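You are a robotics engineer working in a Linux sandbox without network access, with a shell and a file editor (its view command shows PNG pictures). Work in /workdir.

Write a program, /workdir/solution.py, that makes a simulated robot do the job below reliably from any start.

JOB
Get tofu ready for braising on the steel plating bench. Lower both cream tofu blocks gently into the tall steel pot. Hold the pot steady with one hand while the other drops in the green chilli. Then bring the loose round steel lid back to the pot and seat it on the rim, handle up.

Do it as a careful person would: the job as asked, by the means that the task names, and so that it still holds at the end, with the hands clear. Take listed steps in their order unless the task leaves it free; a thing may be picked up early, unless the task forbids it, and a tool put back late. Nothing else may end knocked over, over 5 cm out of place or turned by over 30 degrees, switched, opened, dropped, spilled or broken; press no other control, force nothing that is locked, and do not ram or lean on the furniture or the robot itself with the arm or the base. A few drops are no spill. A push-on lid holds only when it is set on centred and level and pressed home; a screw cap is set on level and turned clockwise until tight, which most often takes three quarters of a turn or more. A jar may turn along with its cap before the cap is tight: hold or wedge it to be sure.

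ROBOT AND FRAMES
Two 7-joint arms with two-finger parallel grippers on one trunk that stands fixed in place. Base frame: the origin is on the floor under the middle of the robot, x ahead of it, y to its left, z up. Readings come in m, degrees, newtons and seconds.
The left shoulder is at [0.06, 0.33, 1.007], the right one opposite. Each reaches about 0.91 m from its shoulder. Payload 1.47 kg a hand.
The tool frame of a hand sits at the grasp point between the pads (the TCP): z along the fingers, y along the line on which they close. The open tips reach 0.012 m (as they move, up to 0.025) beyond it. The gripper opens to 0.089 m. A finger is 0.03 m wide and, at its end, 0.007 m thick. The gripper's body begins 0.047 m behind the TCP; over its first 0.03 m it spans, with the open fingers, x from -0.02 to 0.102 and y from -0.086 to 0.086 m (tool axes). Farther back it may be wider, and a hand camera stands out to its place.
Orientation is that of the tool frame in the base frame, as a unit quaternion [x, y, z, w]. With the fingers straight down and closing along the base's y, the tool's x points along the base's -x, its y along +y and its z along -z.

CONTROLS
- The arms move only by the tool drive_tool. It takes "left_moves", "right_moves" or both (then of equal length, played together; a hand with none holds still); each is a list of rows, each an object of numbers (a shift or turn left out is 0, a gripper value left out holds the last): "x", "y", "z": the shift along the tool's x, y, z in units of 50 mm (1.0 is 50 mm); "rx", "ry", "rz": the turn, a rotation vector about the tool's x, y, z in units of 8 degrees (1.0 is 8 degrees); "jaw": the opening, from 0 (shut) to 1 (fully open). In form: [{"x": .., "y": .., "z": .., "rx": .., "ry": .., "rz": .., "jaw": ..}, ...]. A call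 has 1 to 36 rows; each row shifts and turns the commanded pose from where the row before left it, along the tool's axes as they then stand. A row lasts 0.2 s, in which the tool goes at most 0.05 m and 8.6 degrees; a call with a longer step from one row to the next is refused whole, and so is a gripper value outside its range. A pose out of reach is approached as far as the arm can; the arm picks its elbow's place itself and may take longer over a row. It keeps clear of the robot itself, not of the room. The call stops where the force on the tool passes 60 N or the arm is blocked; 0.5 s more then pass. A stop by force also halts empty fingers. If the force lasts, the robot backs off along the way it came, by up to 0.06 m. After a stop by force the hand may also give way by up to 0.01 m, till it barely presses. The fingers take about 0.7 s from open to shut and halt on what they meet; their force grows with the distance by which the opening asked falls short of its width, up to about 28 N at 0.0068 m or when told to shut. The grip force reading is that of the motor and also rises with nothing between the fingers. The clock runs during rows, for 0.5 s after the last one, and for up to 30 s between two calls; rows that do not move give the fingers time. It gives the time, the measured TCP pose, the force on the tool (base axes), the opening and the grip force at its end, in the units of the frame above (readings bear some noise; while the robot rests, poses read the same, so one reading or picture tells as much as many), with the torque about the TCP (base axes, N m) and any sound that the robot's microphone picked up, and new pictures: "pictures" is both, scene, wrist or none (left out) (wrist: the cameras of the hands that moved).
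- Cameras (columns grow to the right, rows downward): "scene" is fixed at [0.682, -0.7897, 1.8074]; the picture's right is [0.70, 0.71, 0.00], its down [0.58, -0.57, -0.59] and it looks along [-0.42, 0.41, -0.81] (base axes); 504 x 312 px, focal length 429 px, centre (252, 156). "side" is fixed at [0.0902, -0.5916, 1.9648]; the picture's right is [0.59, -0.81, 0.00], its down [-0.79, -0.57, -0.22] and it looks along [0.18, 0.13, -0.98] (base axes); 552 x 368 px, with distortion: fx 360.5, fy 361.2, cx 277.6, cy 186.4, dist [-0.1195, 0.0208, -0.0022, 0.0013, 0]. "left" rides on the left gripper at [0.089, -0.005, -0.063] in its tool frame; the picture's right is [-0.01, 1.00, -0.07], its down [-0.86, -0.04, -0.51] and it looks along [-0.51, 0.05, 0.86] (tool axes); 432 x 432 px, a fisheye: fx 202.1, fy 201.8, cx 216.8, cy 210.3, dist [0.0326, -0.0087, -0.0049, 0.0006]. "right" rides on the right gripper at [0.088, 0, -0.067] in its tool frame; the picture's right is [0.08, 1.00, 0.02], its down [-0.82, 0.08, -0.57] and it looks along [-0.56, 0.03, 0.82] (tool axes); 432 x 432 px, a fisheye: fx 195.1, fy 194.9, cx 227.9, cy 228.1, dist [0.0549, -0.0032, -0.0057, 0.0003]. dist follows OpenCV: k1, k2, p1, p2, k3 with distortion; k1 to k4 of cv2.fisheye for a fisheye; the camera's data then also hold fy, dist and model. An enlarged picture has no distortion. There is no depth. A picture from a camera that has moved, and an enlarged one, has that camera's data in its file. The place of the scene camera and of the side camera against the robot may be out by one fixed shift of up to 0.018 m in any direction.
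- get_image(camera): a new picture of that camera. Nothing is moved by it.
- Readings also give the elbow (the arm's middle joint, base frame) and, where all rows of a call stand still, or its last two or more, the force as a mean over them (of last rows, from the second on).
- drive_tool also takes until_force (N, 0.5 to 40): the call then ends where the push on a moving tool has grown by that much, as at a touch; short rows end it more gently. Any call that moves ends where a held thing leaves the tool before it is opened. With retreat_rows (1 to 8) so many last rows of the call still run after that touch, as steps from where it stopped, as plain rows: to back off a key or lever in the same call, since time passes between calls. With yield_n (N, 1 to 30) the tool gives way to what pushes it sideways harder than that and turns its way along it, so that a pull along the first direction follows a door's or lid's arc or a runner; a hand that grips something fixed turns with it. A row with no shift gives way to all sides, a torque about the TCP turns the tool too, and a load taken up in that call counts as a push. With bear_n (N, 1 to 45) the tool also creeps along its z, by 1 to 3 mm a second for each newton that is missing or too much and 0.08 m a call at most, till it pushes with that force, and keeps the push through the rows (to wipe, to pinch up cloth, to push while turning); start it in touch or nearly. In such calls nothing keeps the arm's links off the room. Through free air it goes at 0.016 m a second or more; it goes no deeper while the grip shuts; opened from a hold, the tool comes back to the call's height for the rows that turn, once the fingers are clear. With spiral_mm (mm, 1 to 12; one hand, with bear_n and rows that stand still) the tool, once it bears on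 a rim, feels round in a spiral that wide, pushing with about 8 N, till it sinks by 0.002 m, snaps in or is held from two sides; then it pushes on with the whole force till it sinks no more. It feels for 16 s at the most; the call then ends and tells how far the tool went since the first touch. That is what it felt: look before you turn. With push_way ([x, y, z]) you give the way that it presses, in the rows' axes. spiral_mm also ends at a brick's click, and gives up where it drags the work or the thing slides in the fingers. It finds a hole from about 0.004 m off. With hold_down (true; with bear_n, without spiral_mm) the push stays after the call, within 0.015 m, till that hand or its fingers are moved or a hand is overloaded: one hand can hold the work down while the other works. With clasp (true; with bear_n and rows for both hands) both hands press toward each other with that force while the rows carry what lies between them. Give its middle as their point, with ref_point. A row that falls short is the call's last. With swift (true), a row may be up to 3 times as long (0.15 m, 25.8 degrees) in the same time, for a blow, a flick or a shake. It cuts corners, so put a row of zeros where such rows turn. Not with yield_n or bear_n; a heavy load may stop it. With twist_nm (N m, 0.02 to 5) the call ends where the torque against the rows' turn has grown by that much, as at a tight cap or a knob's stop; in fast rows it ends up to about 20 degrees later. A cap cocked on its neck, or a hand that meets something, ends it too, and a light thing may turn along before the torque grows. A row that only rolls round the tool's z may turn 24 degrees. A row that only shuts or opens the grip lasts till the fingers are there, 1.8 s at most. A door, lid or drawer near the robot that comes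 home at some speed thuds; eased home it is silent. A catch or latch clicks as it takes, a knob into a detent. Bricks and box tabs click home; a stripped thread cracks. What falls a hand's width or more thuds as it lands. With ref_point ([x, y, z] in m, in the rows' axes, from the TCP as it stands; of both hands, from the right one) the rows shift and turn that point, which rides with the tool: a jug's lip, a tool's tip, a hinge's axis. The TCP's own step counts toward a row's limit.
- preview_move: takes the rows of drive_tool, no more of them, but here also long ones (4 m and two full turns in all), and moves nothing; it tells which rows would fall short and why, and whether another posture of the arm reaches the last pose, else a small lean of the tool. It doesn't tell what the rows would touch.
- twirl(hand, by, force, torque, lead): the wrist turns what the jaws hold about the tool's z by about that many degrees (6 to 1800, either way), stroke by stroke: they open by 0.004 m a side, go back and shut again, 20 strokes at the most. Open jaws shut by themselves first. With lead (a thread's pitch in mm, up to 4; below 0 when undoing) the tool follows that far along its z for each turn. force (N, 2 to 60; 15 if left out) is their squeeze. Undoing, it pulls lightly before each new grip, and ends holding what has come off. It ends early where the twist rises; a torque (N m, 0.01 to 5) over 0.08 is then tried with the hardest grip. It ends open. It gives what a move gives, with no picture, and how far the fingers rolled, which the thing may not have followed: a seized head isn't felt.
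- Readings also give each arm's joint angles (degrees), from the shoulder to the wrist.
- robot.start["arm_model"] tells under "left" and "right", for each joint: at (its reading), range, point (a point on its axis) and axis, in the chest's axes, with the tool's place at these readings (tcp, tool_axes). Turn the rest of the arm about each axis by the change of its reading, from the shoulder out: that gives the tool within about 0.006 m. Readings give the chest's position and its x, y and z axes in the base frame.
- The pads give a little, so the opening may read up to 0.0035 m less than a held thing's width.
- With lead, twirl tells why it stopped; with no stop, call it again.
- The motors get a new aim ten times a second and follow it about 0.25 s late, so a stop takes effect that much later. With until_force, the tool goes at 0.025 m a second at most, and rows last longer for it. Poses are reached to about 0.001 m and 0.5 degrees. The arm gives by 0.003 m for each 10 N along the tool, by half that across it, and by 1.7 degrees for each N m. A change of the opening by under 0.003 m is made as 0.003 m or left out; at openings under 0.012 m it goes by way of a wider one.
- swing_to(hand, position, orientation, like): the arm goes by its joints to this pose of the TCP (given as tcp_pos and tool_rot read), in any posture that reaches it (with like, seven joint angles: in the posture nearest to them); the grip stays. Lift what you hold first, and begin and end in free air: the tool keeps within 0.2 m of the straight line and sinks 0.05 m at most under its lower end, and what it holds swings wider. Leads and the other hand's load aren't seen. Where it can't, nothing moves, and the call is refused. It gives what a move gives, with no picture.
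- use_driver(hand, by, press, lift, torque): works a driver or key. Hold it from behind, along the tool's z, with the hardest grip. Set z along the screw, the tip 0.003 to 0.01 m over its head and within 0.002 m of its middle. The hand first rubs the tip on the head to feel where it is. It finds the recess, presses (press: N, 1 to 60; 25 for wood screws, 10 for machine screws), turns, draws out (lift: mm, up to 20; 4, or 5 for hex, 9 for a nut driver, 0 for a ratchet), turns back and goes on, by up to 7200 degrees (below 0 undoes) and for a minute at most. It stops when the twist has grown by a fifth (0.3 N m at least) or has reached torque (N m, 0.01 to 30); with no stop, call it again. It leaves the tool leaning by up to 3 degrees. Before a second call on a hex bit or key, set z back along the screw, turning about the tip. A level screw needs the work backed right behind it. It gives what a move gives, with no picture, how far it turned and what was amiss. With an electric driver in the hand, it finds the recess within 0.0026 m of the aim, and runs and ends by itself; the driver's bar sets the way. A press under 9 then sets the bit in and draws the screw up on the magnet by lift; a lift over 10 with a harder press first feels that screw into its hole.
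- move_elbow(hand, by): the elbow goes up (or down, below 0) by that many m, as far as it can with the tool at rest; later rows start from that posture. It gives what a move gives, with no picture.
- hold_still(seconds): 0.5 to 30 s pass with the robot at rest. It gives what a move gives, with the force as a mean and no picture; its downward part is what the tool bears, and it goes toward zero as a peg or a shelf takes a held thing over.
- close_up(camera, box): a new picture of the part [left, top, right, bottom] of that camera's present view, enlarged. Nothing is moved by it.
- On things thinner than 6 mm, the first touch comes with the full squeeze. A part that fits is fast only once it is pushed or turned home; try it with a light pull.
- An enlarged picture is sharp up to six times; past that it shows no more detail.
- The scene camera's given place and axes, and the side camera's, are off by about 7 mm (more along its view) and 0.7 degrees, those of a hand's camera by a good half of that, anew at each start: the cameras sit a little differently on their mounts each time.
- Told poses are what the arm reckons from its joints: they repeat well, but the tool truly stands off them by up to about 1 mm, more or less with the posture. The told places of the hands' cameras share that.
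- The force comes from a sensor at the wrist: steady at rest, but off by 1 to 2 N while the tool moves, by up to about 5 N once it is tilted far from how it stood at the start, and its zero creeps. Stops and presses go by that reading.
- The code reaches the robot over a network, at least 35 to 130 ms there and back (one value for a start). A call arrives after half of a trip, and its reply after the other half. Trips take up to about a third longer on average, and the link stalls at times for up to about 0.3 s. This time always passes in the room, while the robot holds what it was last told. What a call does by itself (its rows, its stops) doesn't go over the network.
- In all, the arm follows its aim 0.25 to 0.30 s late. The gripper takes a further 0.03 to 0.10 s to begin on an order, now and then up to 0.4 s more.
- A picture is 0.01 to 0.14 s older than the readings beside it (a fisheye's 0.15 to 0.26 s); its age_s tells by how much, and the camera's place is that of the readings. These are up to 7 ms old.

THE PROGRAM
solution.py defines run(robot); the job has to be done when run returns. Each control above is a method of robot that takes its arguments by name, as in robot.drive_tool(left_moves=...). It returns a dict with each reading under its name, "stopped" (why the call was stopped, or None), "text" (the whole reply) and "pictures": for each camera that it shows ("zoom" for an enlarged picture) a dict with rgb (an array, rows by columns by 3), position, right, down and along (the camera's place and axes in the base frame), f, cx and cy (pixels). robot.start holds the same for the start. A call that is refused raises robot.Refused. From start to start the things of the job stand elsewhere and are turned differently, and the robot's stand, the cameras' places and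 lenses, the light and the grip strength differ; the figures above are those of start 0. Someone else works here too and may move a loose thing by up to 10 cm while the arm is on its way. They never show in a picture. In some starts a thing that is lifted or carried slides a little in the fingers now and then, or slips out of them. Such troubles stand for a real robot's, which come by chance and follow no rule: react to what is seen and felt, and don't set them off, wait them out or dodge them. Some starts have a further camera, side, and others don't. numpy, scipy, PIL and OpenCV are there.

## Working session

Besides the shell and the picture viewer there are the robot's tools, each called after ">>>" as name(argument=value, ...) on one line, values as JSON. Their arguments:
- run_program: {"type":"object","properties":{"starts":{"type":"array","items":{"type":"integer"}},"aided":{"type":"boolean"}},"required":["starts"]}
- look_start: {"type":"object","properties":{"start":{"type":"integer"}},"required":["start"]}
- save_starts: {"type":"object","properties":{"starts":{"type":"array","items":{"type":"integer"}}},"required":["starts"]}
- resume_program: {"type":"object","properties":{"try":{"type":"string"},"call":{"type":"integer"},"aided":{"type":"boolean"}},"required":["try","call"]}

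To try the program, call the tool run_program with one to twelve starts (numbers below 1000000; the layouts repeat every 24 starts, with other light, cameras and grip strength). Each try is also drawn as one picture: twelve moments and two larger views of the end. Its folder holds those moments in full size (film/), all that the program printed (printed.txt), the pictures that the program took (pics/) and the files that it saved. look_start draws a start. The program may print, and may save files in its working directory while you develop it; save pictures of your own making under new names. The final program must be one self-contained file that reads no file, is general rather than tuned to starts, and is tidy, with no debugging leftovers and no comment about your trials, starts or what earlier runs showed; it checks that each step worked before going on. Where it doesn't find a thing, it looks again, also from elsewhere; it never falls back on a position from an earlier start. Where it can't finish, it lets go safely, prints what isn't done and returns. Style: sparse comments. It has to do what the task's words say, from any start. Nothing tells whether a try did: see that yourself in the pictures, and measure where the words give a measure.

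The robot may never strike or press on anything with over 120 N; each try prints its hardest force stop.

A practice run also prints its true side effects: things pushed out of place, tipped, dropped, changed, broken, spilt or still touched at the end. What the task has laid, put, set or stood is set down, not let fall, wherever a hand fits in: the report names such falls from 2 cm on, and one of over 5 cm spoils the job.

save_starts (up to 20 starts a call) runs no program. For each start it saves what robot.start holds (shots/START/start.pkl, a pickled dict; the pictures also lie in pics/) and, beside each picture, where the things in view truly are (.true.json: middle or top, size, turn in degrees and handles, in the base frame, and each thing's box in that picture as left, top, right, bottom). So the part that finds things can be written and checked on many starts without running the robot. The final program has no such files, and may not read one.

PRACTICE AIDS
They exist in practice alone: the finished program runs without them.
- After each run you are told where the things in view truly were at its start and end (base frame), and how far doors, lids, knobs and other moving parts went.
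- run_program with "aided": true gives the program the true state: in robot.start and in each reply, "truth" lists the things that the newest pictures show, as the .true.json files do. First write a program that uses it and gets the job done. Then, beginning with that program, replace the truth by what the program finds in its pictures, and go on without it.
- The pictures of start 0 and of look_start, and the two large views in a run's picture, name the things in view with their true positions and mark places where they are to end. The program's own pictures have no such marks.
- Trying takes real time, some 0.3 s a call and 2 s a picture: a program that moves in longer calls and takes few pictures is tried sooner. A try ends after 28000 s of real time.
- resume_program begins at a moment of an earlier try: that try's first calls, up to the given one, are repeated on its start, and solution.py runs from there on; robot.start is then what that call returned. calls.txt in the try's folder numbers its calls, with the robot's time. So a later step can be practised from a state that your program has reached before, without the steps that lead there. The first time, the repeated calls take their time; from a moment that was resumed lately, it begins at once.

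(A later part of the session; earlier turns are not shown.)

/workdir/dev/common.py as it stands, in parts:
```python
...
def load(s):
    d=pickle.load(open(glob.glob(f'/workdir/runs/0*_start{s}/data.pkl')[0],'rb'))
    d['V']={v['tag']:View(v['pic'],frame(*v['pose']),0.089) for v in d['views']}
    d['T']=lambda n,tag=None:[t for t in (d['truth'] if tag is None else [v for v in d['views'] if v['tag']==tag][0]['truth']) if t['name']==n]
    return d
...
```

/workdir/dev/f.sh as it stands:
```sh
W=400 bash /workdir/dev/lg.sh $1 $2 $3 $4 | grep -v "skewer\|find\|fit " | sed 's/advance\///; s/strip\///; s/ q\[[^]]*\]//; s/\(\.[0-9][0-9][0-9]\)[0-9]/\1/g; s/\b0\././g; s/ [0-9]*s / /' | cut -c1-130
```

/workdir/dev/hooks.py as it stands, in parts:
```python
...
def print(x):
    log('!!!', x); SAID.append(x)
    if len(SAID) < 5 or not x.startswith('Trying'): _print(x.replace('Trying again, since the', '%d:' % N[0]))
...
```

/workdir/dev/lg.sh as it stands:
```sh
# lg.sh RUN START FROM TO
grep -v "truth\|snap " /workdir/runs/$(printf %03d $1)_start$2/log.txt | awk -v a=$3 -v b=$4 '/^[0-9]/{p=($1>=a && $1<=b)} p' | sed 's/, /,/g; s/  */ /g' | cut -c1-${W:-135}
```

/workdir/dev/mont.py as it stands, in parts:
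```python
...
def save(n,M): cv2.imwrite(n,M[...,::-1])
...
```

```bash
cd /workdir; grep "^[0-9]\|!!!" runs/157_start433/log.txt | awk '$1>=106 && $1<=450 {split($3,a,"/"); k=a[3]"/"a[4]; if (k!=p) {printf "%s:%s ", $1, k; p=k}}'; echo; cat src/72_tongs.py src/74_tofu.py
```

```text
106:inspect/look 110:pick/travel 114:pick/move 115:pick/feel 116:pick/jaw 117:lift/move 118:travel/ 119:move/ 120:travel/ 121:feel/move 122:jaw/ 123:shed/jaw 124:shed/push_back 132:shed/push_down 430:regrip/jaw 431:regrip/feel 432:regrip/jaw 433:withdraw/jaw 434:withdraw/move 435:withdraw/park 436:lift/move 437:set_down/travel 438:set_down/feel 439:set_down/let_go 441:inspect/look 

# ---------------------------------------------------------------- a block that is caught on the tongs

DEEP = 0.062  # with more of an arm than this inside it, a block is pierced through its middle
FEED = 0.062
CLAMPED, PUSHES = 0.05, np.linspace(0.155, 0.203, 4)  # places on the shaft, from the hinge


def skewer(tongs, block):
    """Of the arm that lies deepest in the block: how deep, its side, and where along it the block begins and ends."""
    x = np.arange(0.05, Tongs.LENGTH + 0.001, 0.002)
    depths = {side: -block.distance(tongs.place(Tongs.arm(x, side))) for side in (1, -1)}
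    side = max(depths, key=lambda s: depths[s].max())
    deepest = depths[side].max()
    return deepest, side, *x[depths[side] > min(deepest, 0) - 0.002][[0, -1]]


def tongs_grips(room, side, entry):
    x, tilt = choices(np.arange(0.095, min(entry - 0.02, 0.2), 0.006), [0, 10, 20, 30, 40])
    R = pointing_down(azimuth(Tongs.arm(0, side) - Tongs.arm(1, side)), tilt)
    poses = fingertips(Tongs.arm(x, side) * [1, 1, 0] + np.outer(low_tips(tilt), UP), R, 0.004)
    return grips(room.near, room.tongs, poses, 10 * np.abs(x - 0.155) + np.abs(tilt - 10) / 40, 0.004, (0.018, 0.010))


def nudge_tongs(room, block):
    """Swings the tongs' tips a little away from a block that only touches them."""
    tongs, arm = room.tongs, room.near
    _, side, entry, _ = skewer(tongs, block)
    away = np.sign(Tongs.arm(entry, side)[1] - tongs.local(block.foot)[1])
    grip, = few(tongs_grips(room, side, entry), 1, "take the tongs")
    swung = tongs.pose @ frame(R=turn(away * 0.12 * UP)) @ inv(tongs.pose) @ grip.pose
    pick(room, tongs, grip)
    arm.move(raised(swung, 0.002), 0.004)
    let_go(arm, grip.opening)


def hinge_grips():
    """Poses in the tongs' frame that clamp both arms from the side, just ahead of the hinge."""
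    way, up = choices([-90, -75, -60, -45, 45, 60, 75, 90], [1, -1])
    z, y = heading(way), np.outer(up, UP)
    return fingertips([CLAMPED, 0, Tongs.MIDDLE] + 0.02 * z, np.stack([np.cross(y, z), y, z], -1), 0.018)


def astride(side, x, z, tilt=0):
    """Poses in the tongs' frame with the fingers on both sides of an arm, their tips at these lengths and heights."""
    R = pointing_down(azimuth(Tongs.arm(0, side) - Tongs.arm(1, side)), tilt)
    return fingertips(xyz(x, Tongs.arm(x, side)[..., 1], z), R, 0.01)


def stroke_along(side, start):
    """Stations of the fingers that push a block off the tip: two to get ready, five of the push and two beyond."""
    return astride(side, np.r_[start, np.linspace(start, 0.29, 6), 0.311, 0.331], -0.01, 10)


def stroke_down(side, x):
    """Stations of the fingers that push a block down from the shaft: above it, past the shaft, and well past."""
    return astride(side, np.full(3, x), [0.045, -0.015, -0.033], [0, 0, 9])


def backstop(side):
    """Poses of the fingers above and astride the paddle."""
    return astride(side, Tongs.SHAFT + 0.015, np.array([0.05, -0.003]))


def above_bench(room, poses, on_shaft):
    lowest = carried(poses, hand_points(0.01)[:60])[..., 2].min(-1)
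    return raised(poses, np.maximum(room.height + (0.026 if on_shaft else 0.004) - lowest, 0)[:, None])


def work_poses(room, block, side, on_shaft):
    """Poses of the tongs, tips down over the bench with room for the block to land, and what each costs."""
    tongs = room.tongs
    pitches = np.radians([20, 24, 28] if on_shaft else [22, 16])
    pitched = frame(R=turn(np.outer(pitches, [0, 1, 0])))
    pitched = pitched @ frame(-Tongs.arm(Tongs.LENGTH, side) * [1, 1, 0])
    lowest = carried(pitched, tongs.local(block.body()))[..., 2].min(1)
    pitched[:, 2, 3] += 0.002 if on_shaft else np.maximum(0.010, 0.003 - lowest)
    spots = room.spots(block.foot, 0.35, 0.03, [block, tongs])
    k, yaw, pitch = choices(np.arange(len(spots)), tongs.yaw + np.arange(-120, 121, 15), np.arange(len(pitches)))
    stands = frame(spots[k], turn(np.outer(np.radians(yaw), UP)))
    poses = stands @ pitched[pitch]
    below = carried(pitched[0], tongs.local(block.foot)[None]) * [1, 1, 0]
    places = below - xyz([0, 0.06, 0.08, 0.08], [0, 0, 0.03, -0.03], 0) if on_shaft else xyz([0.07, 0.10, 0.15], 0, 0)
    places = carried(stands, places)
    landing = room.free(places[:, :2], [block]).min(1)
    passing = room.chilli.distance(carried(stands, xyz([0, -0.04, -0.08], 0, 0))).min(1)
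    inside = [(points @ room.bench.inward).min(1) - room.bench.edge for points in (places, carried(poses, xyz([0.12], 0, 0)))]
    stretch = norm(poses[:, :3, 3] - room.far.chain.shoulder)
    risk = tight(landing, 0.04, 0.09) + tight(passing, 0.04, 0.075) + 80 * np.maximum(np.subtract(0.05, inside), 0).sum(0)
    effort = tight(0.9 - stretch, 0, 0.25) + norm(spots[k] - block.foot) + ((yaw - tongs.yaw) / 120)**2
    return poses, risk + effort + pitch / 2


def plan_strip(room, block, grip):
    """Where both hands can work on the tongs: the cost, the near hand's pose there and its stroke, and the far hand's pose."""
    near, far, tongs = room.near, room.far, room.tongs
    _, side, entry, _ = skewer(tongs, block)
    hold = inv(tongs.pose) @ grip.pose
    on_shaft, held_at = entry < Tongs.SHAFT, carried(hold, tip_reach(0.004) * UP[None])[:, 0] - 0.002
    way = np.vstack([astride(side, held_at, 0.045), stroke_down(side, PUSHES[0])]) if on_shaft else stroke_along(side, held_at[0])
    ready = backstop(side)[1] if on_shaft else way[1]
    load = tongs.local(np.vstack([tongs.body(), block.body()]))
    clamps = hinge_grips()
    apart = np.min([ArmShape(pose, 0.02, []).distance(carried(clamps, hand_points(gap))).min(1)
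                    for pose, gap in [(hold, 0.04), (way[0], 0.02), (way[-1], 0.02)]], axis=0)
    clamps, crowding = clamps[apart > 0.002], tight(apart[apart > 0.002], 0.002, 0.02)
    poses, cost = work_poses(room, block, side, on_shaft)
    fixed = [thing for thing in room.things() if thing not in (block, tongs)]
    drawn = frame(Tongs.arm(0, side) - Tongs.arm(FEED * on_shaft, side))

    def clamp_costs(stands, obstacles):
        options = (stands[:, None] @ clamps).reshape(-1, 4, 4)
        reach = norm(options[:, :3, 3] - Chain.WRIST * options[:, :3, 2] - far.chain.shoulder)
        costs = in_turn(lambda i: np.where(reach[i] < 0.7, 0, np.inf),
                        lambda i: far.penalty(options[i], 0.04, obstacles, 0.02))(np.arange(len(options)))
        return costs.reshape(len(stands), -1) + crowding

    found = ranked(cost, in_turn(lambda some: near.penalty(above_bench(room, poses[some] @ way[-1], on_shaft), 0.03, fixed) / 2,
                                 lambda some: near.penalty(poses[some] @ ready, 0.03, fixed, 0) / 2,
                                 lambda some: near.penalty(poses[some] @ hold, 0.03, fixed, load=carried(inv(hold), load)),
                                 lambda some: clamp_costs(poses[some], fixed).min(1, initial=np.inf)), 60)
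    plan = (np.inf,)
    for total, best in itertools.islice(found, 50):
        if total + 1 > plan[0]:
            break
        start, path = poses[best] @ hold, above_bench(room, poses[best] @ way, on_shaft)
        shapes = [near.shape(pose, 0.02) for pose in (start, path[0], path[-1])]
        costs = clamp_costs(poses[best] @ np.stack([np.eye(4), drawn]), fixed + shapes).max(0)
        total, clamp = total + costs.min(), poses[best] @ clamps[costs.argmin()]
        if total < plan[0] and far.route(far.pose, far.joints, clamp @ frame(-0.06 * UP), 0.055, obstacles=fixed + shapes[:1]) is None:
            total += 1.5
        if total < plan[0]:
            plan = total, start, path, clamp
    return plan if np.isfinite(plan[0]) else None


def push_off(arm, path):
    """Pushes the block off the arm; False if it holds fast.

    The stroke is brisk, since tofu stretches under a slow push. Short jerks follow if a corner still clings.
    """
    def push():
        return (rest - arm.read("ft_force")) @ along

    along = unit((path[-1] - path[1])[:3, 3])
    rest = arm.read("ft_force")
    with contextlib.suppress(Trouble):
        arm.move(path[0], 0.015)
        arm.move(path[1], 0.015)
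        rest = arm.read("ft_force")
        for stations in [2, 3, 4, 5, 6], [6], [5, 7], [7], [6, 8], [8], [6, 8], [8]:
            with contextlib.suppress(Dropped):
                arm.follow(path[stations])
            if push() < 2:
                return True
            if push() > 42:
                break
    for pose in straight(arm.pose, path[1], 0.008):
        if push() > 1:
            with contextlib.suppress(Trouble):
                arm.move(pose)
    return False


def stir(arm, goal):
    """Goes to goal in a tight spiral, in which clinging tofu slides off the steel instead of stretching."""
    path = straight(arm.pose, goal, 0.0011)
    path = [*frame(0.007 * heading(60 * np.arange(len(path)))) @ path, goal]
    for first in range(0, len(path), 12):
        with contextlib.suppress(Dropped):
            arm.follow(path[first:first + 12])


def jab(arm, goal):
    """Goes to goal briskly, then makes up for what the arm gave. Thick tofu parts under this, and stretches otherwise."""
    with contextlib.suppress(Trouble):
        with contextlib.suppress(Dropped):
            arm.follow(straight(arm.pose, goal, 0.013))
        if norm(arm.read("ft_force")) < 48:
            arm.follow([goal])


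def pin_down(room, pose, way, motion):
    """Pushes a block down from the shaft and holds it on the bench, while the other hand lifts the tongs out of it."""
    near, far = room.near, room.far
    above, pinned, _ = above_bench(room, pose @ way, True)
    lifted = pinned @ inv(pose @ way[-1]) @ far.pose
    near.move(above, 0.015, gap=0.0135 if motion is stir else 0.010)
    motion(near, pinned)
    motion(far, lifted)


def push_back(room, pose, side, start):
    """Slides a block from the paddle up onto the shaft, by feeding the tongs' arm between the fingers."""
    near, far, clamp = room.near, room.far, room.far.pose
    over, stop = pose @ backstop(side)
    back = pose[:3, :3] @ (Tongs.arm(0, side) - Tongs.arm(1, side))
    near.move(start, 0.015, gap=0.026)
    far.move(frame(FEED * back) @ clamp, 0.015)
    near.follow([over, over, stop])
    near.jaw(0.016)
    far.move(clamp, 0.02)
    far.move(frame(0.008 * back) @ far.pose)
    with contextlib.suppress(Dropped):
        near.move(over, 0.015)
    near.follow([over, start])


def swivel(room, pose, side):
    """How the tongs have swivelled in their clamp, by a picture of the arm that is believed to lie at pose."""
    angle, shift = choices(np.radians(np.arange(-12, 12.1, 0.5)), np.arange(-0.006, 0.0061, 0.001))
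    changes = frame(xyz(CLAMPED, shift, 0), turn(np.outer(angle, UP))) @ frame([-CLAMPED, 0, 0])
    x, out = choices(np.r_[0.08:0.17:0.003, 0.225:0.26:0.003], [-0.003, 0, 0.003])
    room.near.jaw(0.04)
    wide, _ = room.snap(room.near.pose[:3, 3], 0.05)
    red = wide.tint(RED, carried(pose @ changes, Tongs.arm(x, side, out))).mean(1)
    best = red.argmax()
    plain = red[best] > 0.2 and abs(shift[best] + angle[best] * (PUSHES.mean() - CLAMPED)) > 0.002
    return changes[best] if plain else np.eye(4)


def push_down(room, pose, clamp, side, rounds):
    """Makes one push after another, until the tongs weigh a block less."""
    near, far = room.near, room.far
    clamped, weights = inv(clamp) @ pose, []

    def weigh(rise):
        depth = (inv(far.pose @ clamped) @ near.pose)[2, 3] - tip_reach(near.gap)
        clear = raised(near.pose, 0.055 + rise - depth)
        for _ in range(2):
            with contextlib.suppress(Dropped):
                near.move(clear, 0.015)
        far.move(raised(far.pose, rise), 0.008)
        return far.weight()

    def lighter():
        limit = np.median(weights[-3:]) - Block.WEIGHT / 2
        for rise in 0.012, 0.05:
            weight = weigh(rise)
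            if weight > limit:
                weights.append(weight)
                return False
        return True

    weights += [weigh(0.012), weigh(0.005)]
    for pushes in rounds:
        if pushes is not rounds[0]:
            far.feel(clamp, 8)
            push_back(room, far.pose @ clamped, side, near.pose)
        for motion, x in pushes:
            if far.feel(clamp, 8) and lighter():
                return True
            pin_down(room, far.pose @ clamped, stroke_down(side, x), motion)
            if lighter():
                return True
            clamped = clamped @ swivel(room, far.pose @ clamped, side)
    return False


def regrip(arm, hold):
    """Takes the tongs' arm again at hold, coming along it or else from above. A wide grip may be a folded finger."""
    for attempt in range(3):
        with contextlib.suppress(Trouble):
            arm.jaw(0.05 if attempt else 0.036)
            if attempt:
                arm.follow([arm.pose @ frame(-0.06 * UP), hold @ frame(-0.05 * UP)])
                arm.jaw(0.036)
            if not arm.feel(hold @ frame(0.008 * attempt * UP), 4) or arm.miss(hold) < 0.01:
                arm.jaw(0.0)
                if arm.grips_something() and (arm.gap < 0.009 or attempt == 2):
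                    return True
    return False


def best_strip(room, block):
    _, side, entry, _ = skewer(room.tongs, block)
    tried = ((grip, plan_strip(room, block, grip)) for grip in itertools.islice(tongs_grips(room, side, entry), 12))
    plans = ((grip.cost + plan[0], grip, *plan[1:]) for grip, plan in tried if plan)
    return min(itertools.islice(plans, 3), key=lambda plan: plan[0], default=None)


def resting_poses(room, block, hold):
    """Poses of the hand that lay the tongs down as near their own place as the block allows, the best first."""
    tongs, arm = room.tongs, room.near
    x, y, yaw = choices(*[np.arange(-0.12, 0.121, 0.015)] * 2, np.arange(-40, 41, 8))
    poses = room.homes[tongs] @ frame(xyz(x, y, 0), turn(np.outer(np.radians(yaw), UP)))
    body = tongs.local(tongs.body())
    points = carried(poses, body)
    away, free = norm(points - carried(room.homes[tongs], body)).mean(1), room.free(points, [block]).min(1)
    cost = 60 * away + tight(block.distance(points).min(1), 0.012, 0.035)
    cost[free < min(0.004, free[away.argmin()])] = np.inf
    found = ranked(cost, lambda some: arm.penalty(poses[some] @ hold, 0.014, arm.obstacles()) / 4)
    return [poses[k] @ hold for _, k in itertools.islice(found, 4)]


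def shed(room, block, pose, path):
    """Works a block off the clamped tongs; False if it stays on."""
    _, side, entry, end = skewer(room.tongs, block)
    scar = Tongs.arm((entry + end) / 2, side) - room.tongs.local(block.foot)
    room.near.leave()
    room.near.jaw(0.010)
    if entry >= Tongs.SHAFT:
        block.foot = at_height(path[-1, :3, 3] + 0.02 * unit((path[-1] - path[1])[:3, 3]), room.height)
        return push_off(room.near, path)
    block.foot = at_height(carried(pose, Tongs.arm(np.array([0.18]), side, 0.02))[0], room.height)
    room.scars[block] = scar[1] * pose[:3, 1]
    clamp, length = room.far.pose, end - entry
    entry = min(entry, Tongs.SHAFT - length)
    pushes = [(jab, max(entry + length / 2 - 0.006, PUSHES[0]))] if length > DEEP else []
    pushes += [(stir, x) for x in np.arange(max(entry + 0.012, PUSHES[0]), 0.208, 0.018)]
    rounds = [pushes] + [[(motion, x) for x in PUSHES[::-1]] for motion in (stir, jab, stir)]
    if end > Tongs.SHAFT:
        push_back(room, pose, side, path[0])
    return push_down(room, pose, clamp, side, rounds)


def strip(room, block, grip, hold, path, clamp):
    """Frees a block from the tongs' arm while the other hand holds the hinge, and puts them back; False if it stays on."""
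    near, far, tongs = room.near, room.far, room.tongs
    in_tongs = inv(tongs.pose) @ grip.pose
    back = replace(grip, pose=room.homes[tongs] @ in_tongs)

    pick(room, tongs, grip)
    alone = near.held, near.load
    near.take(tongs, block)
    laden = near.held, near.load
    lift(near)
    near.travel(raised(hold, 0.035), step=0.015)
    near.move(hold, 0.006)
    near.check_grip()
    far.travel(clamp @ frame(-0.06 * UP), gap=0.055)
    far.feel(clamp, 5)
    far.jaw(0.0)
    if not far.grips_something():
        raise Trouble("the fingers missed the tongs' hinge")
    between = inv(far.pose) @ hold
    freed = False
    with contextlib.suppress(Trouble):
        freed = shed(room, block, hold @ inv(in_tongs), path)
    if not regrip(near, far.pose @ between):
        far.feel(raised(clamp, -0.05), 6)
        raise Trouble("the fingers missed the tongs")
    (near.held, near.load), near.origin = alone if freed else laden, back
    far.withdraw(0.055)
    lift(near)
    places = []
    if freed:
        near.travel(raised(back.pose, 0.075))
        with contextlib.suppress(Blocked):
            room.spot(block, room.look(block.foot, 0.36, 0.2, arm=far)[1:], 0.16)
        far.park()
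        places = resting_poses(room, block, in_tongs)
    set_down(near, places + [back.pose], back.opening, 3)
    return freed


def carry_tongs(room, target):
    options = heapq.merge(*[tongs_grips(room, side, Tongs.LENGTH) for side in (1, -1)], key=lambda grip: grip.cost)
    grip, = few(options, 1, "take the tongs")
    there = target @ inv(room.tongs.pose) @ grip.pose
    pick(room, room.tongs, grip)
    lift(room.near)
    set_down(room.near, [there], grip.opening, 3)


# ---------------------------------------------------------------- the tofu

SQUEEZES = np.arange(0.0035, 0.013, 0.001)
POT_TILT, POT_OFFSET = 10, 0.022
CRAMPED = 6.5


def tipping_grips(block):
    """Slanted grips on a flat block's width, from which it can be turned onto its end."""
    yaw, tilt, ahead = choices([0, 180], [50, 45, 55, 40, -30, -22], [0.002, -0.007, 0.011])
    tips = (np.sign(tilt) * ahead)[:, None] * heading(yaw) + np.outer(low_tips(tilt), UP)
    width = block.size[1] * block.scale
    return fingertips(tips, pointing_down(yaw, tilt), width), 30 * np.abs(ahead - 0.002) + 0.4 * (tilt < 0), width


def plain_grips(block, lengthwise):
    yaw, tilt, roll, ahead = choices([90 * lengthwise, 180 + 90 * lengthwise], [0, 15, 30, -15], [0, 10, -10],
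                                     [0, 0.01, -0.01, 0.02, -0.02])
    width = block.size[0 if lengthwise else 1] * block.scale
    tips = ahead[:, None] * heading(yaw) + np.outer(low_tips(tilt, roll, width + 0.014), UP)
    cost = 40 * np.abs(ahead) + np.abs(tilt) / 100 + np.abs(roll) / 15 + 0.2 * lengthwise
    return fingertips(tips, pointing_down(yaw, tilt, roll), width), cost, width


def top_grips(block):
    """Grips on the top of an upright block's thin sides."""
    yaw = np.array([0, 180])
    width = block.size[1] * block.scale
    tips = -0.006 * (block.size == Block.ON_END) * heading(yaw) + (block.size[2] * block.scale - 0.019) * UP
    return fingertips(tips, pointing_down(yaw, POT_TILT), width), np.zeros(2), width


def plan_place(room, block, grip, size):
    """The best places to put the block down in that attitude, such that its next grip fits there."""
    arm, obstacles = room.near, room.near.obstacles(block)
    hold = inv(block.pose) @ grip.pose
    if size != block.size:
        upright = turn(np.pi / 2 * UP) @ turn([0, np.copysign(np.pi / 2, hold[0, 2]), 0])
        hold = frame(size[2] * block.scale / 2 * UP, upright) @ frame(-block.size[2] * block.scale / 2 * UP) @ hold
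    after = replace(block, size=size)
    nexts, next_costs, width = tipping_grips(after) if size == Block.FLAT else top_grips(after)
    nexts = nexts[next_costs == 0][::2] if size == Block.FLAT else nexts
    spots = room.spots(block.foot, 0.35, 0.05, [block])
    k, yaw = choices(np.arange(len(spots)), np.arange(0, 360, 15))
    stands = frame(spots[k], turn(np.outer(np.radians(yaw), UP)))
    poses = stands @ hold
    cost = (2 * norm(spots[k] - block.foot) + tight(room.free(spots[k], [block]), 0.05, 0.08)
            + np.abs(wrap(azimuth(poses[:, :3, 1]) - azimuth(grip.pose[:3, 1]))) / 300)
    found = ranked(cost, in_turn(
        lambda some: arm.penalty(poses[some], grip.opening, obstacles),
        lambda some: np.min([arm.penalty(stands[some] @ pose, width + 0.014, obstacles) for pose in nexts], axis=0)))
    found = list(itertools.islice(found, 30))[::5]
    afters = [replace(after, foot=spots[k[best]], yaw=yaw[best]) for _, best in found]
    return found and (grip.cost + found[0][0], grip, [after.pose @ hold for after in afters], afters)


def best_move(room, block, reluctance):
    """A plan to stand a flat block on its end or, where the hand has no room for its next grip, to move a block."""
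    arm, plans = room.near, []
    flat = block.size == Block.FLAT
    if flat:
        poses, costs, width = tipping_grips(block)
        # The end that sat on the tongs is hard to hold, so it had better go down.
        scar_up = np.maximum(-(block.pose @ poses)[:, :3, 2] @ room.scars.get(block, np.zeros(3)), 0)
        for grip in itertools.islice(grips(arm, block, poses, costs + 120 * scar_up, width), 4):
            plans += filter(None, [plan_place(room, block, grip, Block.ON_END)])
            if plans and plans[-1][0] < grip.cost + 1:
                break
    if not plans or min(plan[0] for plan in plans) > reluctance:
        families = [plain_grips(block, False), plain_grips(block, True)]
        options = heapq.merge(*[grips(arm, block, *family) for family in families], key=lambda grip: grip.cost)
        moves = filter(None, (plan_place(room, block, grip, block.size) for grip in itertools.islice(options, 3)))
        plans += [(cost + reluctance - 1, *rest) for cost, *rest in itertools.islice(moves, 1)]
    return min(plans, key=lambda plan: plan[0], default=None)


def rearrange(room, block, grip, poses, afters):
    pick(room, block, grip, grip.width - SQUEEZES)
    lift(room.near)
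    after, scar = afters[set_down(room.near, poses, grip.opening)], room.scars.pop(block, np.zeros(3))
    if after.size == block.size:
        room.scars[block] = turn(np.radians(after.yaw - block.yaw) * UP) @ scar
    block.become(after)


def lower(room, block, grip, taken):
    """Lowers an upright block onto the pot's floor, away from the places already taken."""
    arm, pot = room.near, room.pot
    pick(room, block, grip, grip.width - SQUEEZES)
    lift(arm)
    blocked = []

    def plan():
        yaw = np.arange(0, 360, 10)
        poses = frame(pot.rim + POT_OFFSET * heading(yaw), pointing_down(yaw, POT_TILT))
        poses[:, 2, 3] += pot.foot[2] + Pot.FLOOR - carried(poses[0], arm.load)[:, 2].min()
        cost = arm.penalty(poses, arm.gap, arm.obstacles(pot), 0.2)
        for place in taken:
            cost = cost + tight(np.abs(wrap(yaw - azimuth(place) - pot.yaw)), 110, 200)
        for way in blocked:
            cost = cost + (np.abs(wrap(yaw - way)) < 15)
        order = np.argsort(cost if taken else cost + np.minimum(np.roll(cost, 18), 2))
        return few(poses[order[np.isfinite(cost[order])]], 6, "reach into the pot")

    for attempt in range(3):
        pose = hover_over_pot(room, plan)
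        hover = arm.pose
        arm.feel(raised(pose, -0.008), 1.5)
        arm.check_grip()
        if arm.pose[2, 3] < pose[2, 3] + 0.018 or attempt == 2:
            break
        blocked.append(azimuth(pose[:3, 0]))
        arm.move(hover, 0.02)
    if arm.pose[2, 3] > pot.rim[2] - 0.02:
        raise Trouble("the tofu doesn't go into the pot")
    let_go(arm, grip.width + 0.004, pot.rim[2] + 0.06 - arm.pose[2, 3])


def advance(room, block, taken, tries):
    """Takes a block one step on: off the tongs, onto its end, or into the pot."""
    tongs, views = room.tongs, room.locate(block)
    if tongs and tongs.distance(block.middle) < 0.1 and not room.spot(tongs, views, 0.06):
        room.locate(tongs)
    depth, _, entry, _ = skewer(tongs, block) if tongs else (-1, 0, 0, 0)
    at_tip = entry > Tongs.TIP
    caught = depth > 0 and not tries[shed] if at_tip else depth > -0.005
    if caught:
        room.homes.setdefault(tongs, tongs.pose)
        if depth < 0.006 and not at_tip and tries[nudge_tongs] <= tries[strip]:
            nudge_tongs(room, block)
            tries[nudge_tongs] += 1
            return
        if tries[strip] == 3:
            raise Hopeless("a tofu block is stuck fast on the tongs")
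        step, plan = strip, functools.partial(best_strip, room, block)
    else:
        grip = block.size != Block.FLAT and next(grips(room.near, block, *top_grips(block)), None)
        if grip:
            return lower(room, block, grip, taken)
        step, plan = rearrange, functools.partial(best_move, room, block, 2 + tries[rearrange])
    cost, *how = plan() or [np.inf]
    if cost > CRAMPED * (1 + tries[make_way]) and make_way(room, block, plan, cost - 1.5):
        tries[make_way] += 1
    elif how:
        if step(room, block, *how):
            tries[shed] += 1
        tries[step] += 1
    else:
        raise Blocked("there is no room to work on the tofu")


def tofu_into_pot(room):
    pot, tongs = room.pot, room.tongs
    taken, tries = [], collections.defaultdict(collections.Counter)

    def one_more(view):
        inside = [block for block, score in find(Block(), [view], pot.place(Pot.FLOOR * UP), 0.06) if score > 0.55]
        taken[:] = [pot.local(block.foot) for block in inside] or [pot.local(room.blocks[0].foot)]
        return len(inside) + len(room.blocks) > 2

    room.blocks.sort(key=lambda block: -tongs.distance(block.middle) if tongs else 0)
    for _ in range(24):
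        block = room.blocks[0]
        with recovering(room):
            if landed_in_pot(room, block, one_more):
                room.blocks.remove(block)
                if room.blocks:
                    continue
                restore(room, tongs, carry_tongs, 0.03)
                return restore(room, pot, slide_pot, 0.018)
            advance(room, block, taken, tries[block])
    raise Trouble("every try went wrong")
```

```bash
cd /workdir; awk '/^10[6-9] /{p=1} /^45[0-9] /{p=0} p' runs/157_start433/log.txt | grep "weight\|SOUND\|skewer" | tr '\n' ' ' | sed 's/ *weight left//g' | cut -c1-900; echo; bash dev/f.sh 157 433 116 175; ls runs/157_start433/film
```

```text
   skewer [ 0.015 -1.     0.17   0.236]    skewer [ 0.015 -1.     0.17   0.236]    skewer [ 0.015 -1.     0.17   0.236]    skewer [ 0.015 -1.     0.17   0.236]    skewer [ 0.015 -1.     0.17   0.236]    skewer [ 0.015 -1.     0.17   0.236] 2.7 2.7 2.8 2.8 2.8 2.8 2.8 2.7 3.1 3.0 2.8 2.8 3.3 3.1 3.3 3.1 3.2 2.9    skewer [-0.0002 -1.      0.108   0.12  ]    skewer [-0.0002 -1.      0.108   0.12  ]    skewer [ 0.0001 -1.      0.106   0.116 ]    skewer [ 0.0001 -1.      0.106   0.116 ] 

116 pick/jaw r[.704,-.258,.841] F[.2,.2,.2] g4.0/26.0 
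117 lift/move r[.704,-.258,.886] F[-.3,.5,-1.9] g4.0/25.7 
118 travel r[.499,-.284,.922] F[.1,.4,-2.4] g4.0/25.8 
119 move r[.498,-.285,.888] F[-.5,.4,-2.1] g4.0/25.8 
120 travel l[.512,-.142,.919] F[-.3,-.1,-.3] g54.8/.2 
121 feel/move l[.487,-.195,.904] F[-.1,-.2,-.1] g54.8/.0 
122 jaw l[.487,-.195,.904] F[-.4,-.5,1.6] g18.0/28.2 
123 shed/jaw r[.499,-.285,.889] F[.0,.1,.1] g9.9/.1 
124 shed/push_back/move r[.502,-.292,.928] F[.5,.1,.0] g26.0/.1 
125 shed/push_back/move l[.470,-.137,.925] F[-.3,-.5,-2.0] g18.0/28.0 
126 shed/push_back r[.519,-.358,.852] F[-.1,.2,.3] g26.0/.0 
127 shed/push_back/jaw r[.519,-.358,.852] F[-.2,.2,.3] g16.1/.1 
128 shed/push_back/move l[.488,-.194,.904] F[-.8,.2,-2.2] g18.0/27.5 
129 shed/push_back/move l[.484,-.188,.907] F[-.3,-.6,-2.6] g18.0/28.4 
130 shed/push_back/move r[.526,-.375,.902] F[.1,-.1,-.2] g16.1/.0 
131 shed/push_back r[.503,-.292,.928] F[-.3,-.1,.3] g16.1/.1 
132 shed/push_down/weigh/move r[.503,-.291,.950] F[-.5,-.1,.1] g16.1/.1 
133 shed/push_down/weigh/move r[.503,-.292,.950] F[-.4,-.1,.3] g16.1/.1 
134 shed/push_down/weigh/move l[.484,-.188,.918] F[-.2,.0,-2.9] g18.0/27.8 
 weight left 2.7
136 shed/push_down/weigh/move r[.504,-.293,.956] F[-.4,-.3,.1] g16.1/.1 
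137 shed/push_down/weigh/move r[.503,-.293,.954] F[-.3,-.2,.2] g16.1/.1 
138 shed/push_down/weigh/move l[.485,-.188,.924] F[.0,-.2,-2.9] g18.0/27.5 
 weight left 2.7
140 shed/push_down/feel/move l[.487,-.193,.903] F[-.2,-.2,-1.9] g18.0/28.3 
141 shed/push_down/pin_down/move r[.511,-.323,.916] F[-.3,-.2,.4] g9.9/.1 
142 shed/push_down/pin_down/jab r[.505,-.306,.869] F[1.0,-2.8,5.7] g9.9/.1 
143 shed/push_down/pin_down/jab r[.505,-.304,.868] F[1.6,-1.2,4.9] g9.9/.3 
144 shed/push_down/pin_down/jab l[.486,-.188,.909] F[-1.2,.4,-5.8] g18.0/27.6 
145 shed/push_down/pin_down/jab l[.485,-.187,.910] F[-.8,.3,-5.8] g18.0/27.8 
146 shed/push_down/lighter/weigh/move r[.502,-.303,.964] F[-.6,-.1,-.6] g9.9/.2 
147 shed/push_down/lighter/weigh/move r[.505,-.303,.968] F[-.3,.3,-.4] g9.9/.0 
148 shed/push_down/lighter/weigh/move l[.486,-.187,.922] F[-.2,-.1,-2.6] g18.0/27.4 
 weight left 2.8
150 shed/push_down/swivel/jaw r[.504,-.303,.968] F[-.3,.4,-.2] g40.0/.1 
154 shed/push_down/feel/move l[.487,-.195,.904] F[-.3,-.4,.1] g18.0/28.0 
155 shed/push_down/pin_down/move r[.508,-.316,.921] F[-.3,.0,.5] g14.1/.1 
156 shed/push_down/pin_down/stir r[.511,-.318,.909] F[.0,.0,.3] g14.1/.1 
157 shed/push_down/pin_down/stir r[.508,-.314,.896] F[-.1,.0,.1] g14.1/.0 
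158 shed/push_down/pin_down/stir r[.506,-.310,.884] F[-.2,.2,.1] g14.1/.1 
159 shed/push_down/pin_down/stir r[.506,-.305,.871] F[-.3,.1,.1] g14.1/.1 
160 shed/push_down/pin_down/stir r[.502,-.297,.867] F[-.4,.3,.1] g14.1/.1 
161 shed/push_down/pin_down/stir l[.489,-.199,.905] F[-.6,.1,-1.7] g18.0/27.7 
162 shed/push_down/pin_down/stir l[.489,-.196,.907] F[-.4,-.3,-2.5] g18.0/27.8 
163 shed/push_down/pin_down/stir l[.486,-.190,.909] F[-.6,-.6,-2.7] g18.0/27.9 
164 shed/push_down/lighter/weigh/move r[.502,-.297,.968] F[-.2,-.3,.3] g14.1/.0 
165 shed/push_down/lighter/weigh/move r[.502,-.297,.968] F[-.1,-.2,.1] g14.1/.0 
166 shed/push_down/lighter/weigh/move l[.485,-.19,.920] F[-.2,-.3,-2.7] g18.0/27.7 
 weight left 2.8
168 shed/push_down/swivel/jaw r[.502,-.297,.968] F[-.1,-.2,.1] g40.0/.0 
172 shed/push_down/feel/move l[.487,-.194,.904] F[-.6,-.1,-.4] g18.0/28.0 
173 shed/push_down/pin_down/move r[.514,-.332,.914] F[-.3,.3,.5] g14.1/.0 
174 shed/push_down/pin_down/stir r[.516,-.333,.902] F[-.1,.1,.1] g14.1/.1 
175 shed/push_down/pin_down/stir r[.515,-.329,.891] F[-.3,.3,-.1] g14.1/.0 
00_0s.png
01_35s.png
02_95s.png
03_147s.png
04_188s.png
05_243s.png
06_300s.png
07_376s.png
08_466s.png
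09_641s.png
10_789s.png
11_965s.png
```

View /workdir/runs/157_start433/film.png

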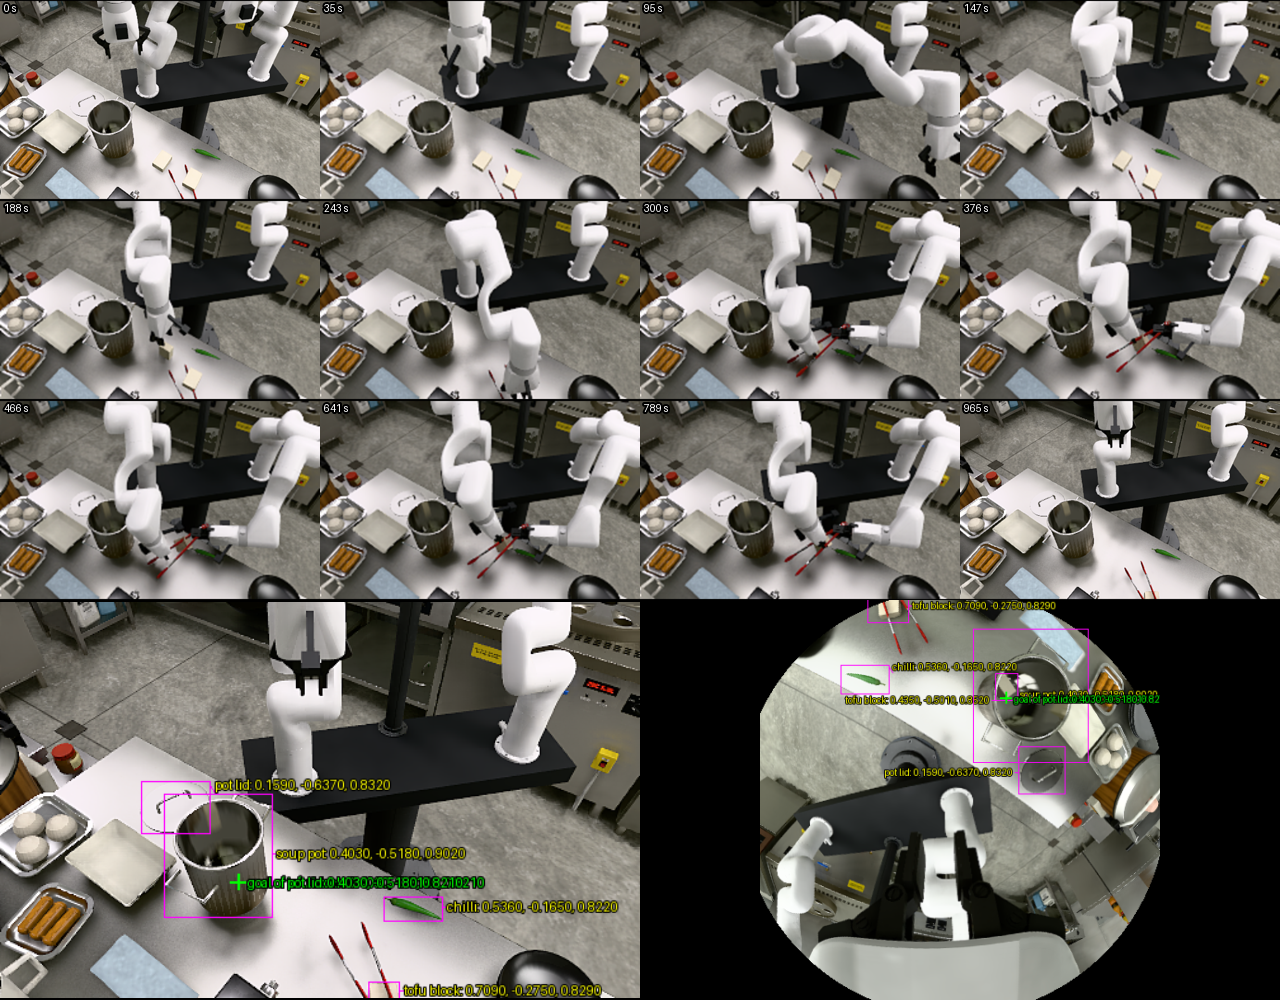

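```bash
cd /workdir; cat > dev/t_433.py <<'E'
import pickle, numpy as np
from PIL import Image
R=pickle.load(open('/workdir/runs/157_start433/rec.pkl','rb'))
k=[i for i,s in enumerate(R['snaps']) if 'swivel' in s['where']]; print(k,len(R['snaps']))
sel=[(k[0]-1,1),(k[0],0),(k[1],0),(k[2],0),(k[6],0),(k[8],0),(k[-1],0),(k[-1]+1,1)]
o=Image.new('RGB',(380*4,760))
for j,(n,p) in enumerate(sel):
    im=Image.fromarray(R['snaps'][n]['pics'][p]['rgb'])
    if p==0: im=im.crop((70,20,390,340))
    o.paste(im.resize((380,380),Image.BICUBIC),(380*(j%4),380*(j//4)))
o.save('/workdir/v/a.png')
E
python3 dev/t_433.py
```

```text
[20, 21, 22, 23, 24, 25, 26, 27, 28, 29, 30, 31, 32, 33, 34, 35] 57
```

View /workdir/v/a.png

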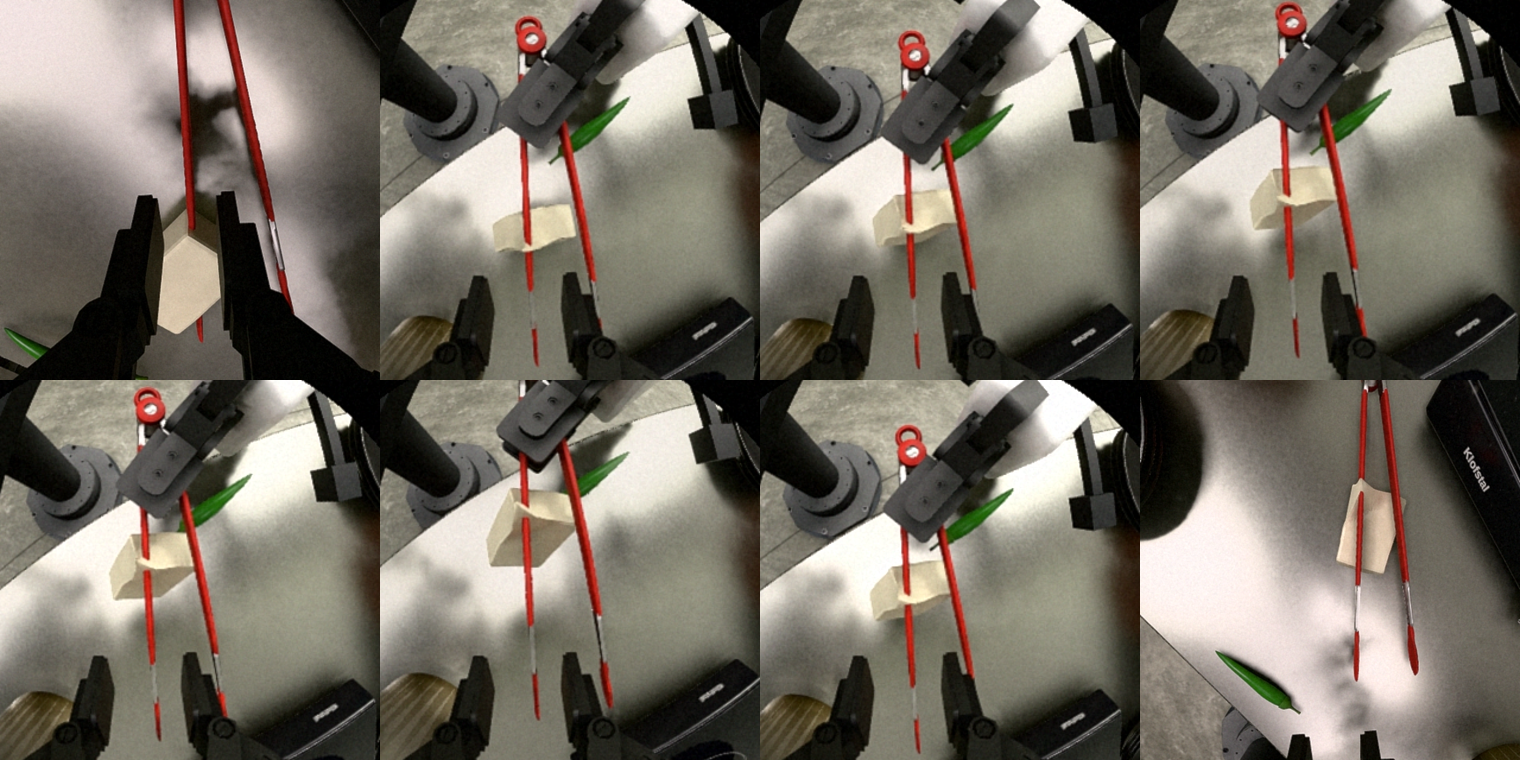

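```bash
cd /workdir; sed -n '/^class Tongs/,/^class [A-SU-Z]/p' src/30_things.py | head -60; grep -n "def tint" -A22 src/20_view.py; grep -n "RED\b\|CREAM" src/*.py; for d in runs/1[45]*_start*; do [ -f $d/rec.pkl ] && echo -n "$d:$(grep -c 'snap.*swivel' $d/log.txt) "; done | tr ' ' '\n' | grep -v ":0" | tr '\n' ' '
```

```text
class Tongs(Thing):
    """Its foot is under the hinge, and the arms open along x."""
    NAME, SURE, PERIOD, TURN_STEP = "tongs", 0.92, 360, 3
    SHAFT, TIP, LENGTH, MIDDLE = 0.203, 0.255, 0.272, 0.015

    @classmethod
    def arm(cls, x, side, out=0.0):
        return xyz(x, side * (0.0047 + 0.110 * x + out), cls.MIDDLE)

    def outline(self):
        return np.vstack([line(self.arm(0.03, s, d), self.arm(0.26, s, d), 0.008)
                          for s in (1, -1) for d in (0.004, -0.004)])

    def patches(self):
        def along(spans, out=0.0):
            return np.vstack([line(self.arm(a, s, out), self.arm(b, s, out)) for s in (1, -1) for a, b in spans])
        return [(RED, 1.0, along([(0.028, 0.17), (0.22, 0.264)])), (RED, -0.8, along([(0.03, 0.26)], 0.018)),
                (RED, -0.3, along([(0.175, 0.214), (0.272, 0.29)]))]

    def shape(self, q):
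        across = np.abs(q[..., 1]) - 0.0047 - 0.110 * np.clip(q[..., 0], 0, self.LENGTH)
        return box_distance(np.stack([q[..., 0], across, q[..., 2]], -1),
                            [-0.025, -0.003, 0], [self.LENGTH + 0.004, 0.003, 2 * self.MIDDLE])

81:    def tint(self, layer, points):
82-        return self.sample(self.tints, self.project(points))[..., layer - CREAM]
83-
84-    def green(self, points):
85-        return self.tint(GREEN, points) > 0.15
86-
87-    def sees(self, points, pot=None, pixels=None):
88-        seen = self.sample(self.clear, self.project(points) if pixels is None else pixels) > 0.99
89-        return seen if pot is None else seen & ~pot.hides(self.position, points)
90-
91-    def edges(self, points, tangents, power=1.0, pot=None):
92-        """How well an edge in the picture runs along each tangent, and whether it is in view."""
93-        pixels = self.project(points)
94-        t = unit(self.project(points + 0.001 * tangents) - pixels)
95-        J = self.sample(self.tensor, pixels) / self.grain
96-        total = J[..., 0] + J[..., 2]
97-        along = J[..., 0] * t[..., 0]**2 + 2 * J[..., 1] * t[..., 0] * t[..., 1] + J[..., 2] * t[..., 1]**2
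98-        seen = self.sees(points, pot, pixels)
99-        return seen * (total - 2 * along) / (total + 2)**power, seen
100-
101-    def from_above(self, grid, pot=None):
102-        """For a level grid of points: the edges' way (two layers), their strength, the tints, and what is seen."""
103-        pixels = self.project(grid).astype(np.float32)
src/20_view.py:82:        return self.sample(self.tints, self.project(points))[..., layer - CREAM]
src/30_things.py:4:BUSY, CREAM, GREEN, RED, LIGHT = range(2, 7)
src/30_things.py:158:        return [(CREAM, 0.4, inside), (CREAM, -0.3, rectangle(x / 2 + 0.02, y / 2 + 0.02, z / 2)), (BUSY, -0.6, inside)]
src/30_things.py:207:        return [(RED, 1.0, along([(0.028, 0.17), (0.22, 0.264)])), (RED, -0.8, along([(0.03, 0.26)], 0.018)),
src/30_things.py:208:                (RED, -0.3, along([(0.175, 0.214), (0.272, 0.29)]))]
src/40_find.py:68:        return seen * view.sample(view.tints, pixels)[..., layer - CREAM], seen
src/72_tongs.py:216:    red = wide.tint(RED, carried(pose @ changes, Tongs.arm(x, side, out))).mean(1)
runs/155_start402:1 runs/157_start425:2 runs/157_start426:4 runs/157_start430:3 runs/157_start431:1 runs/157_start433:16 
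```

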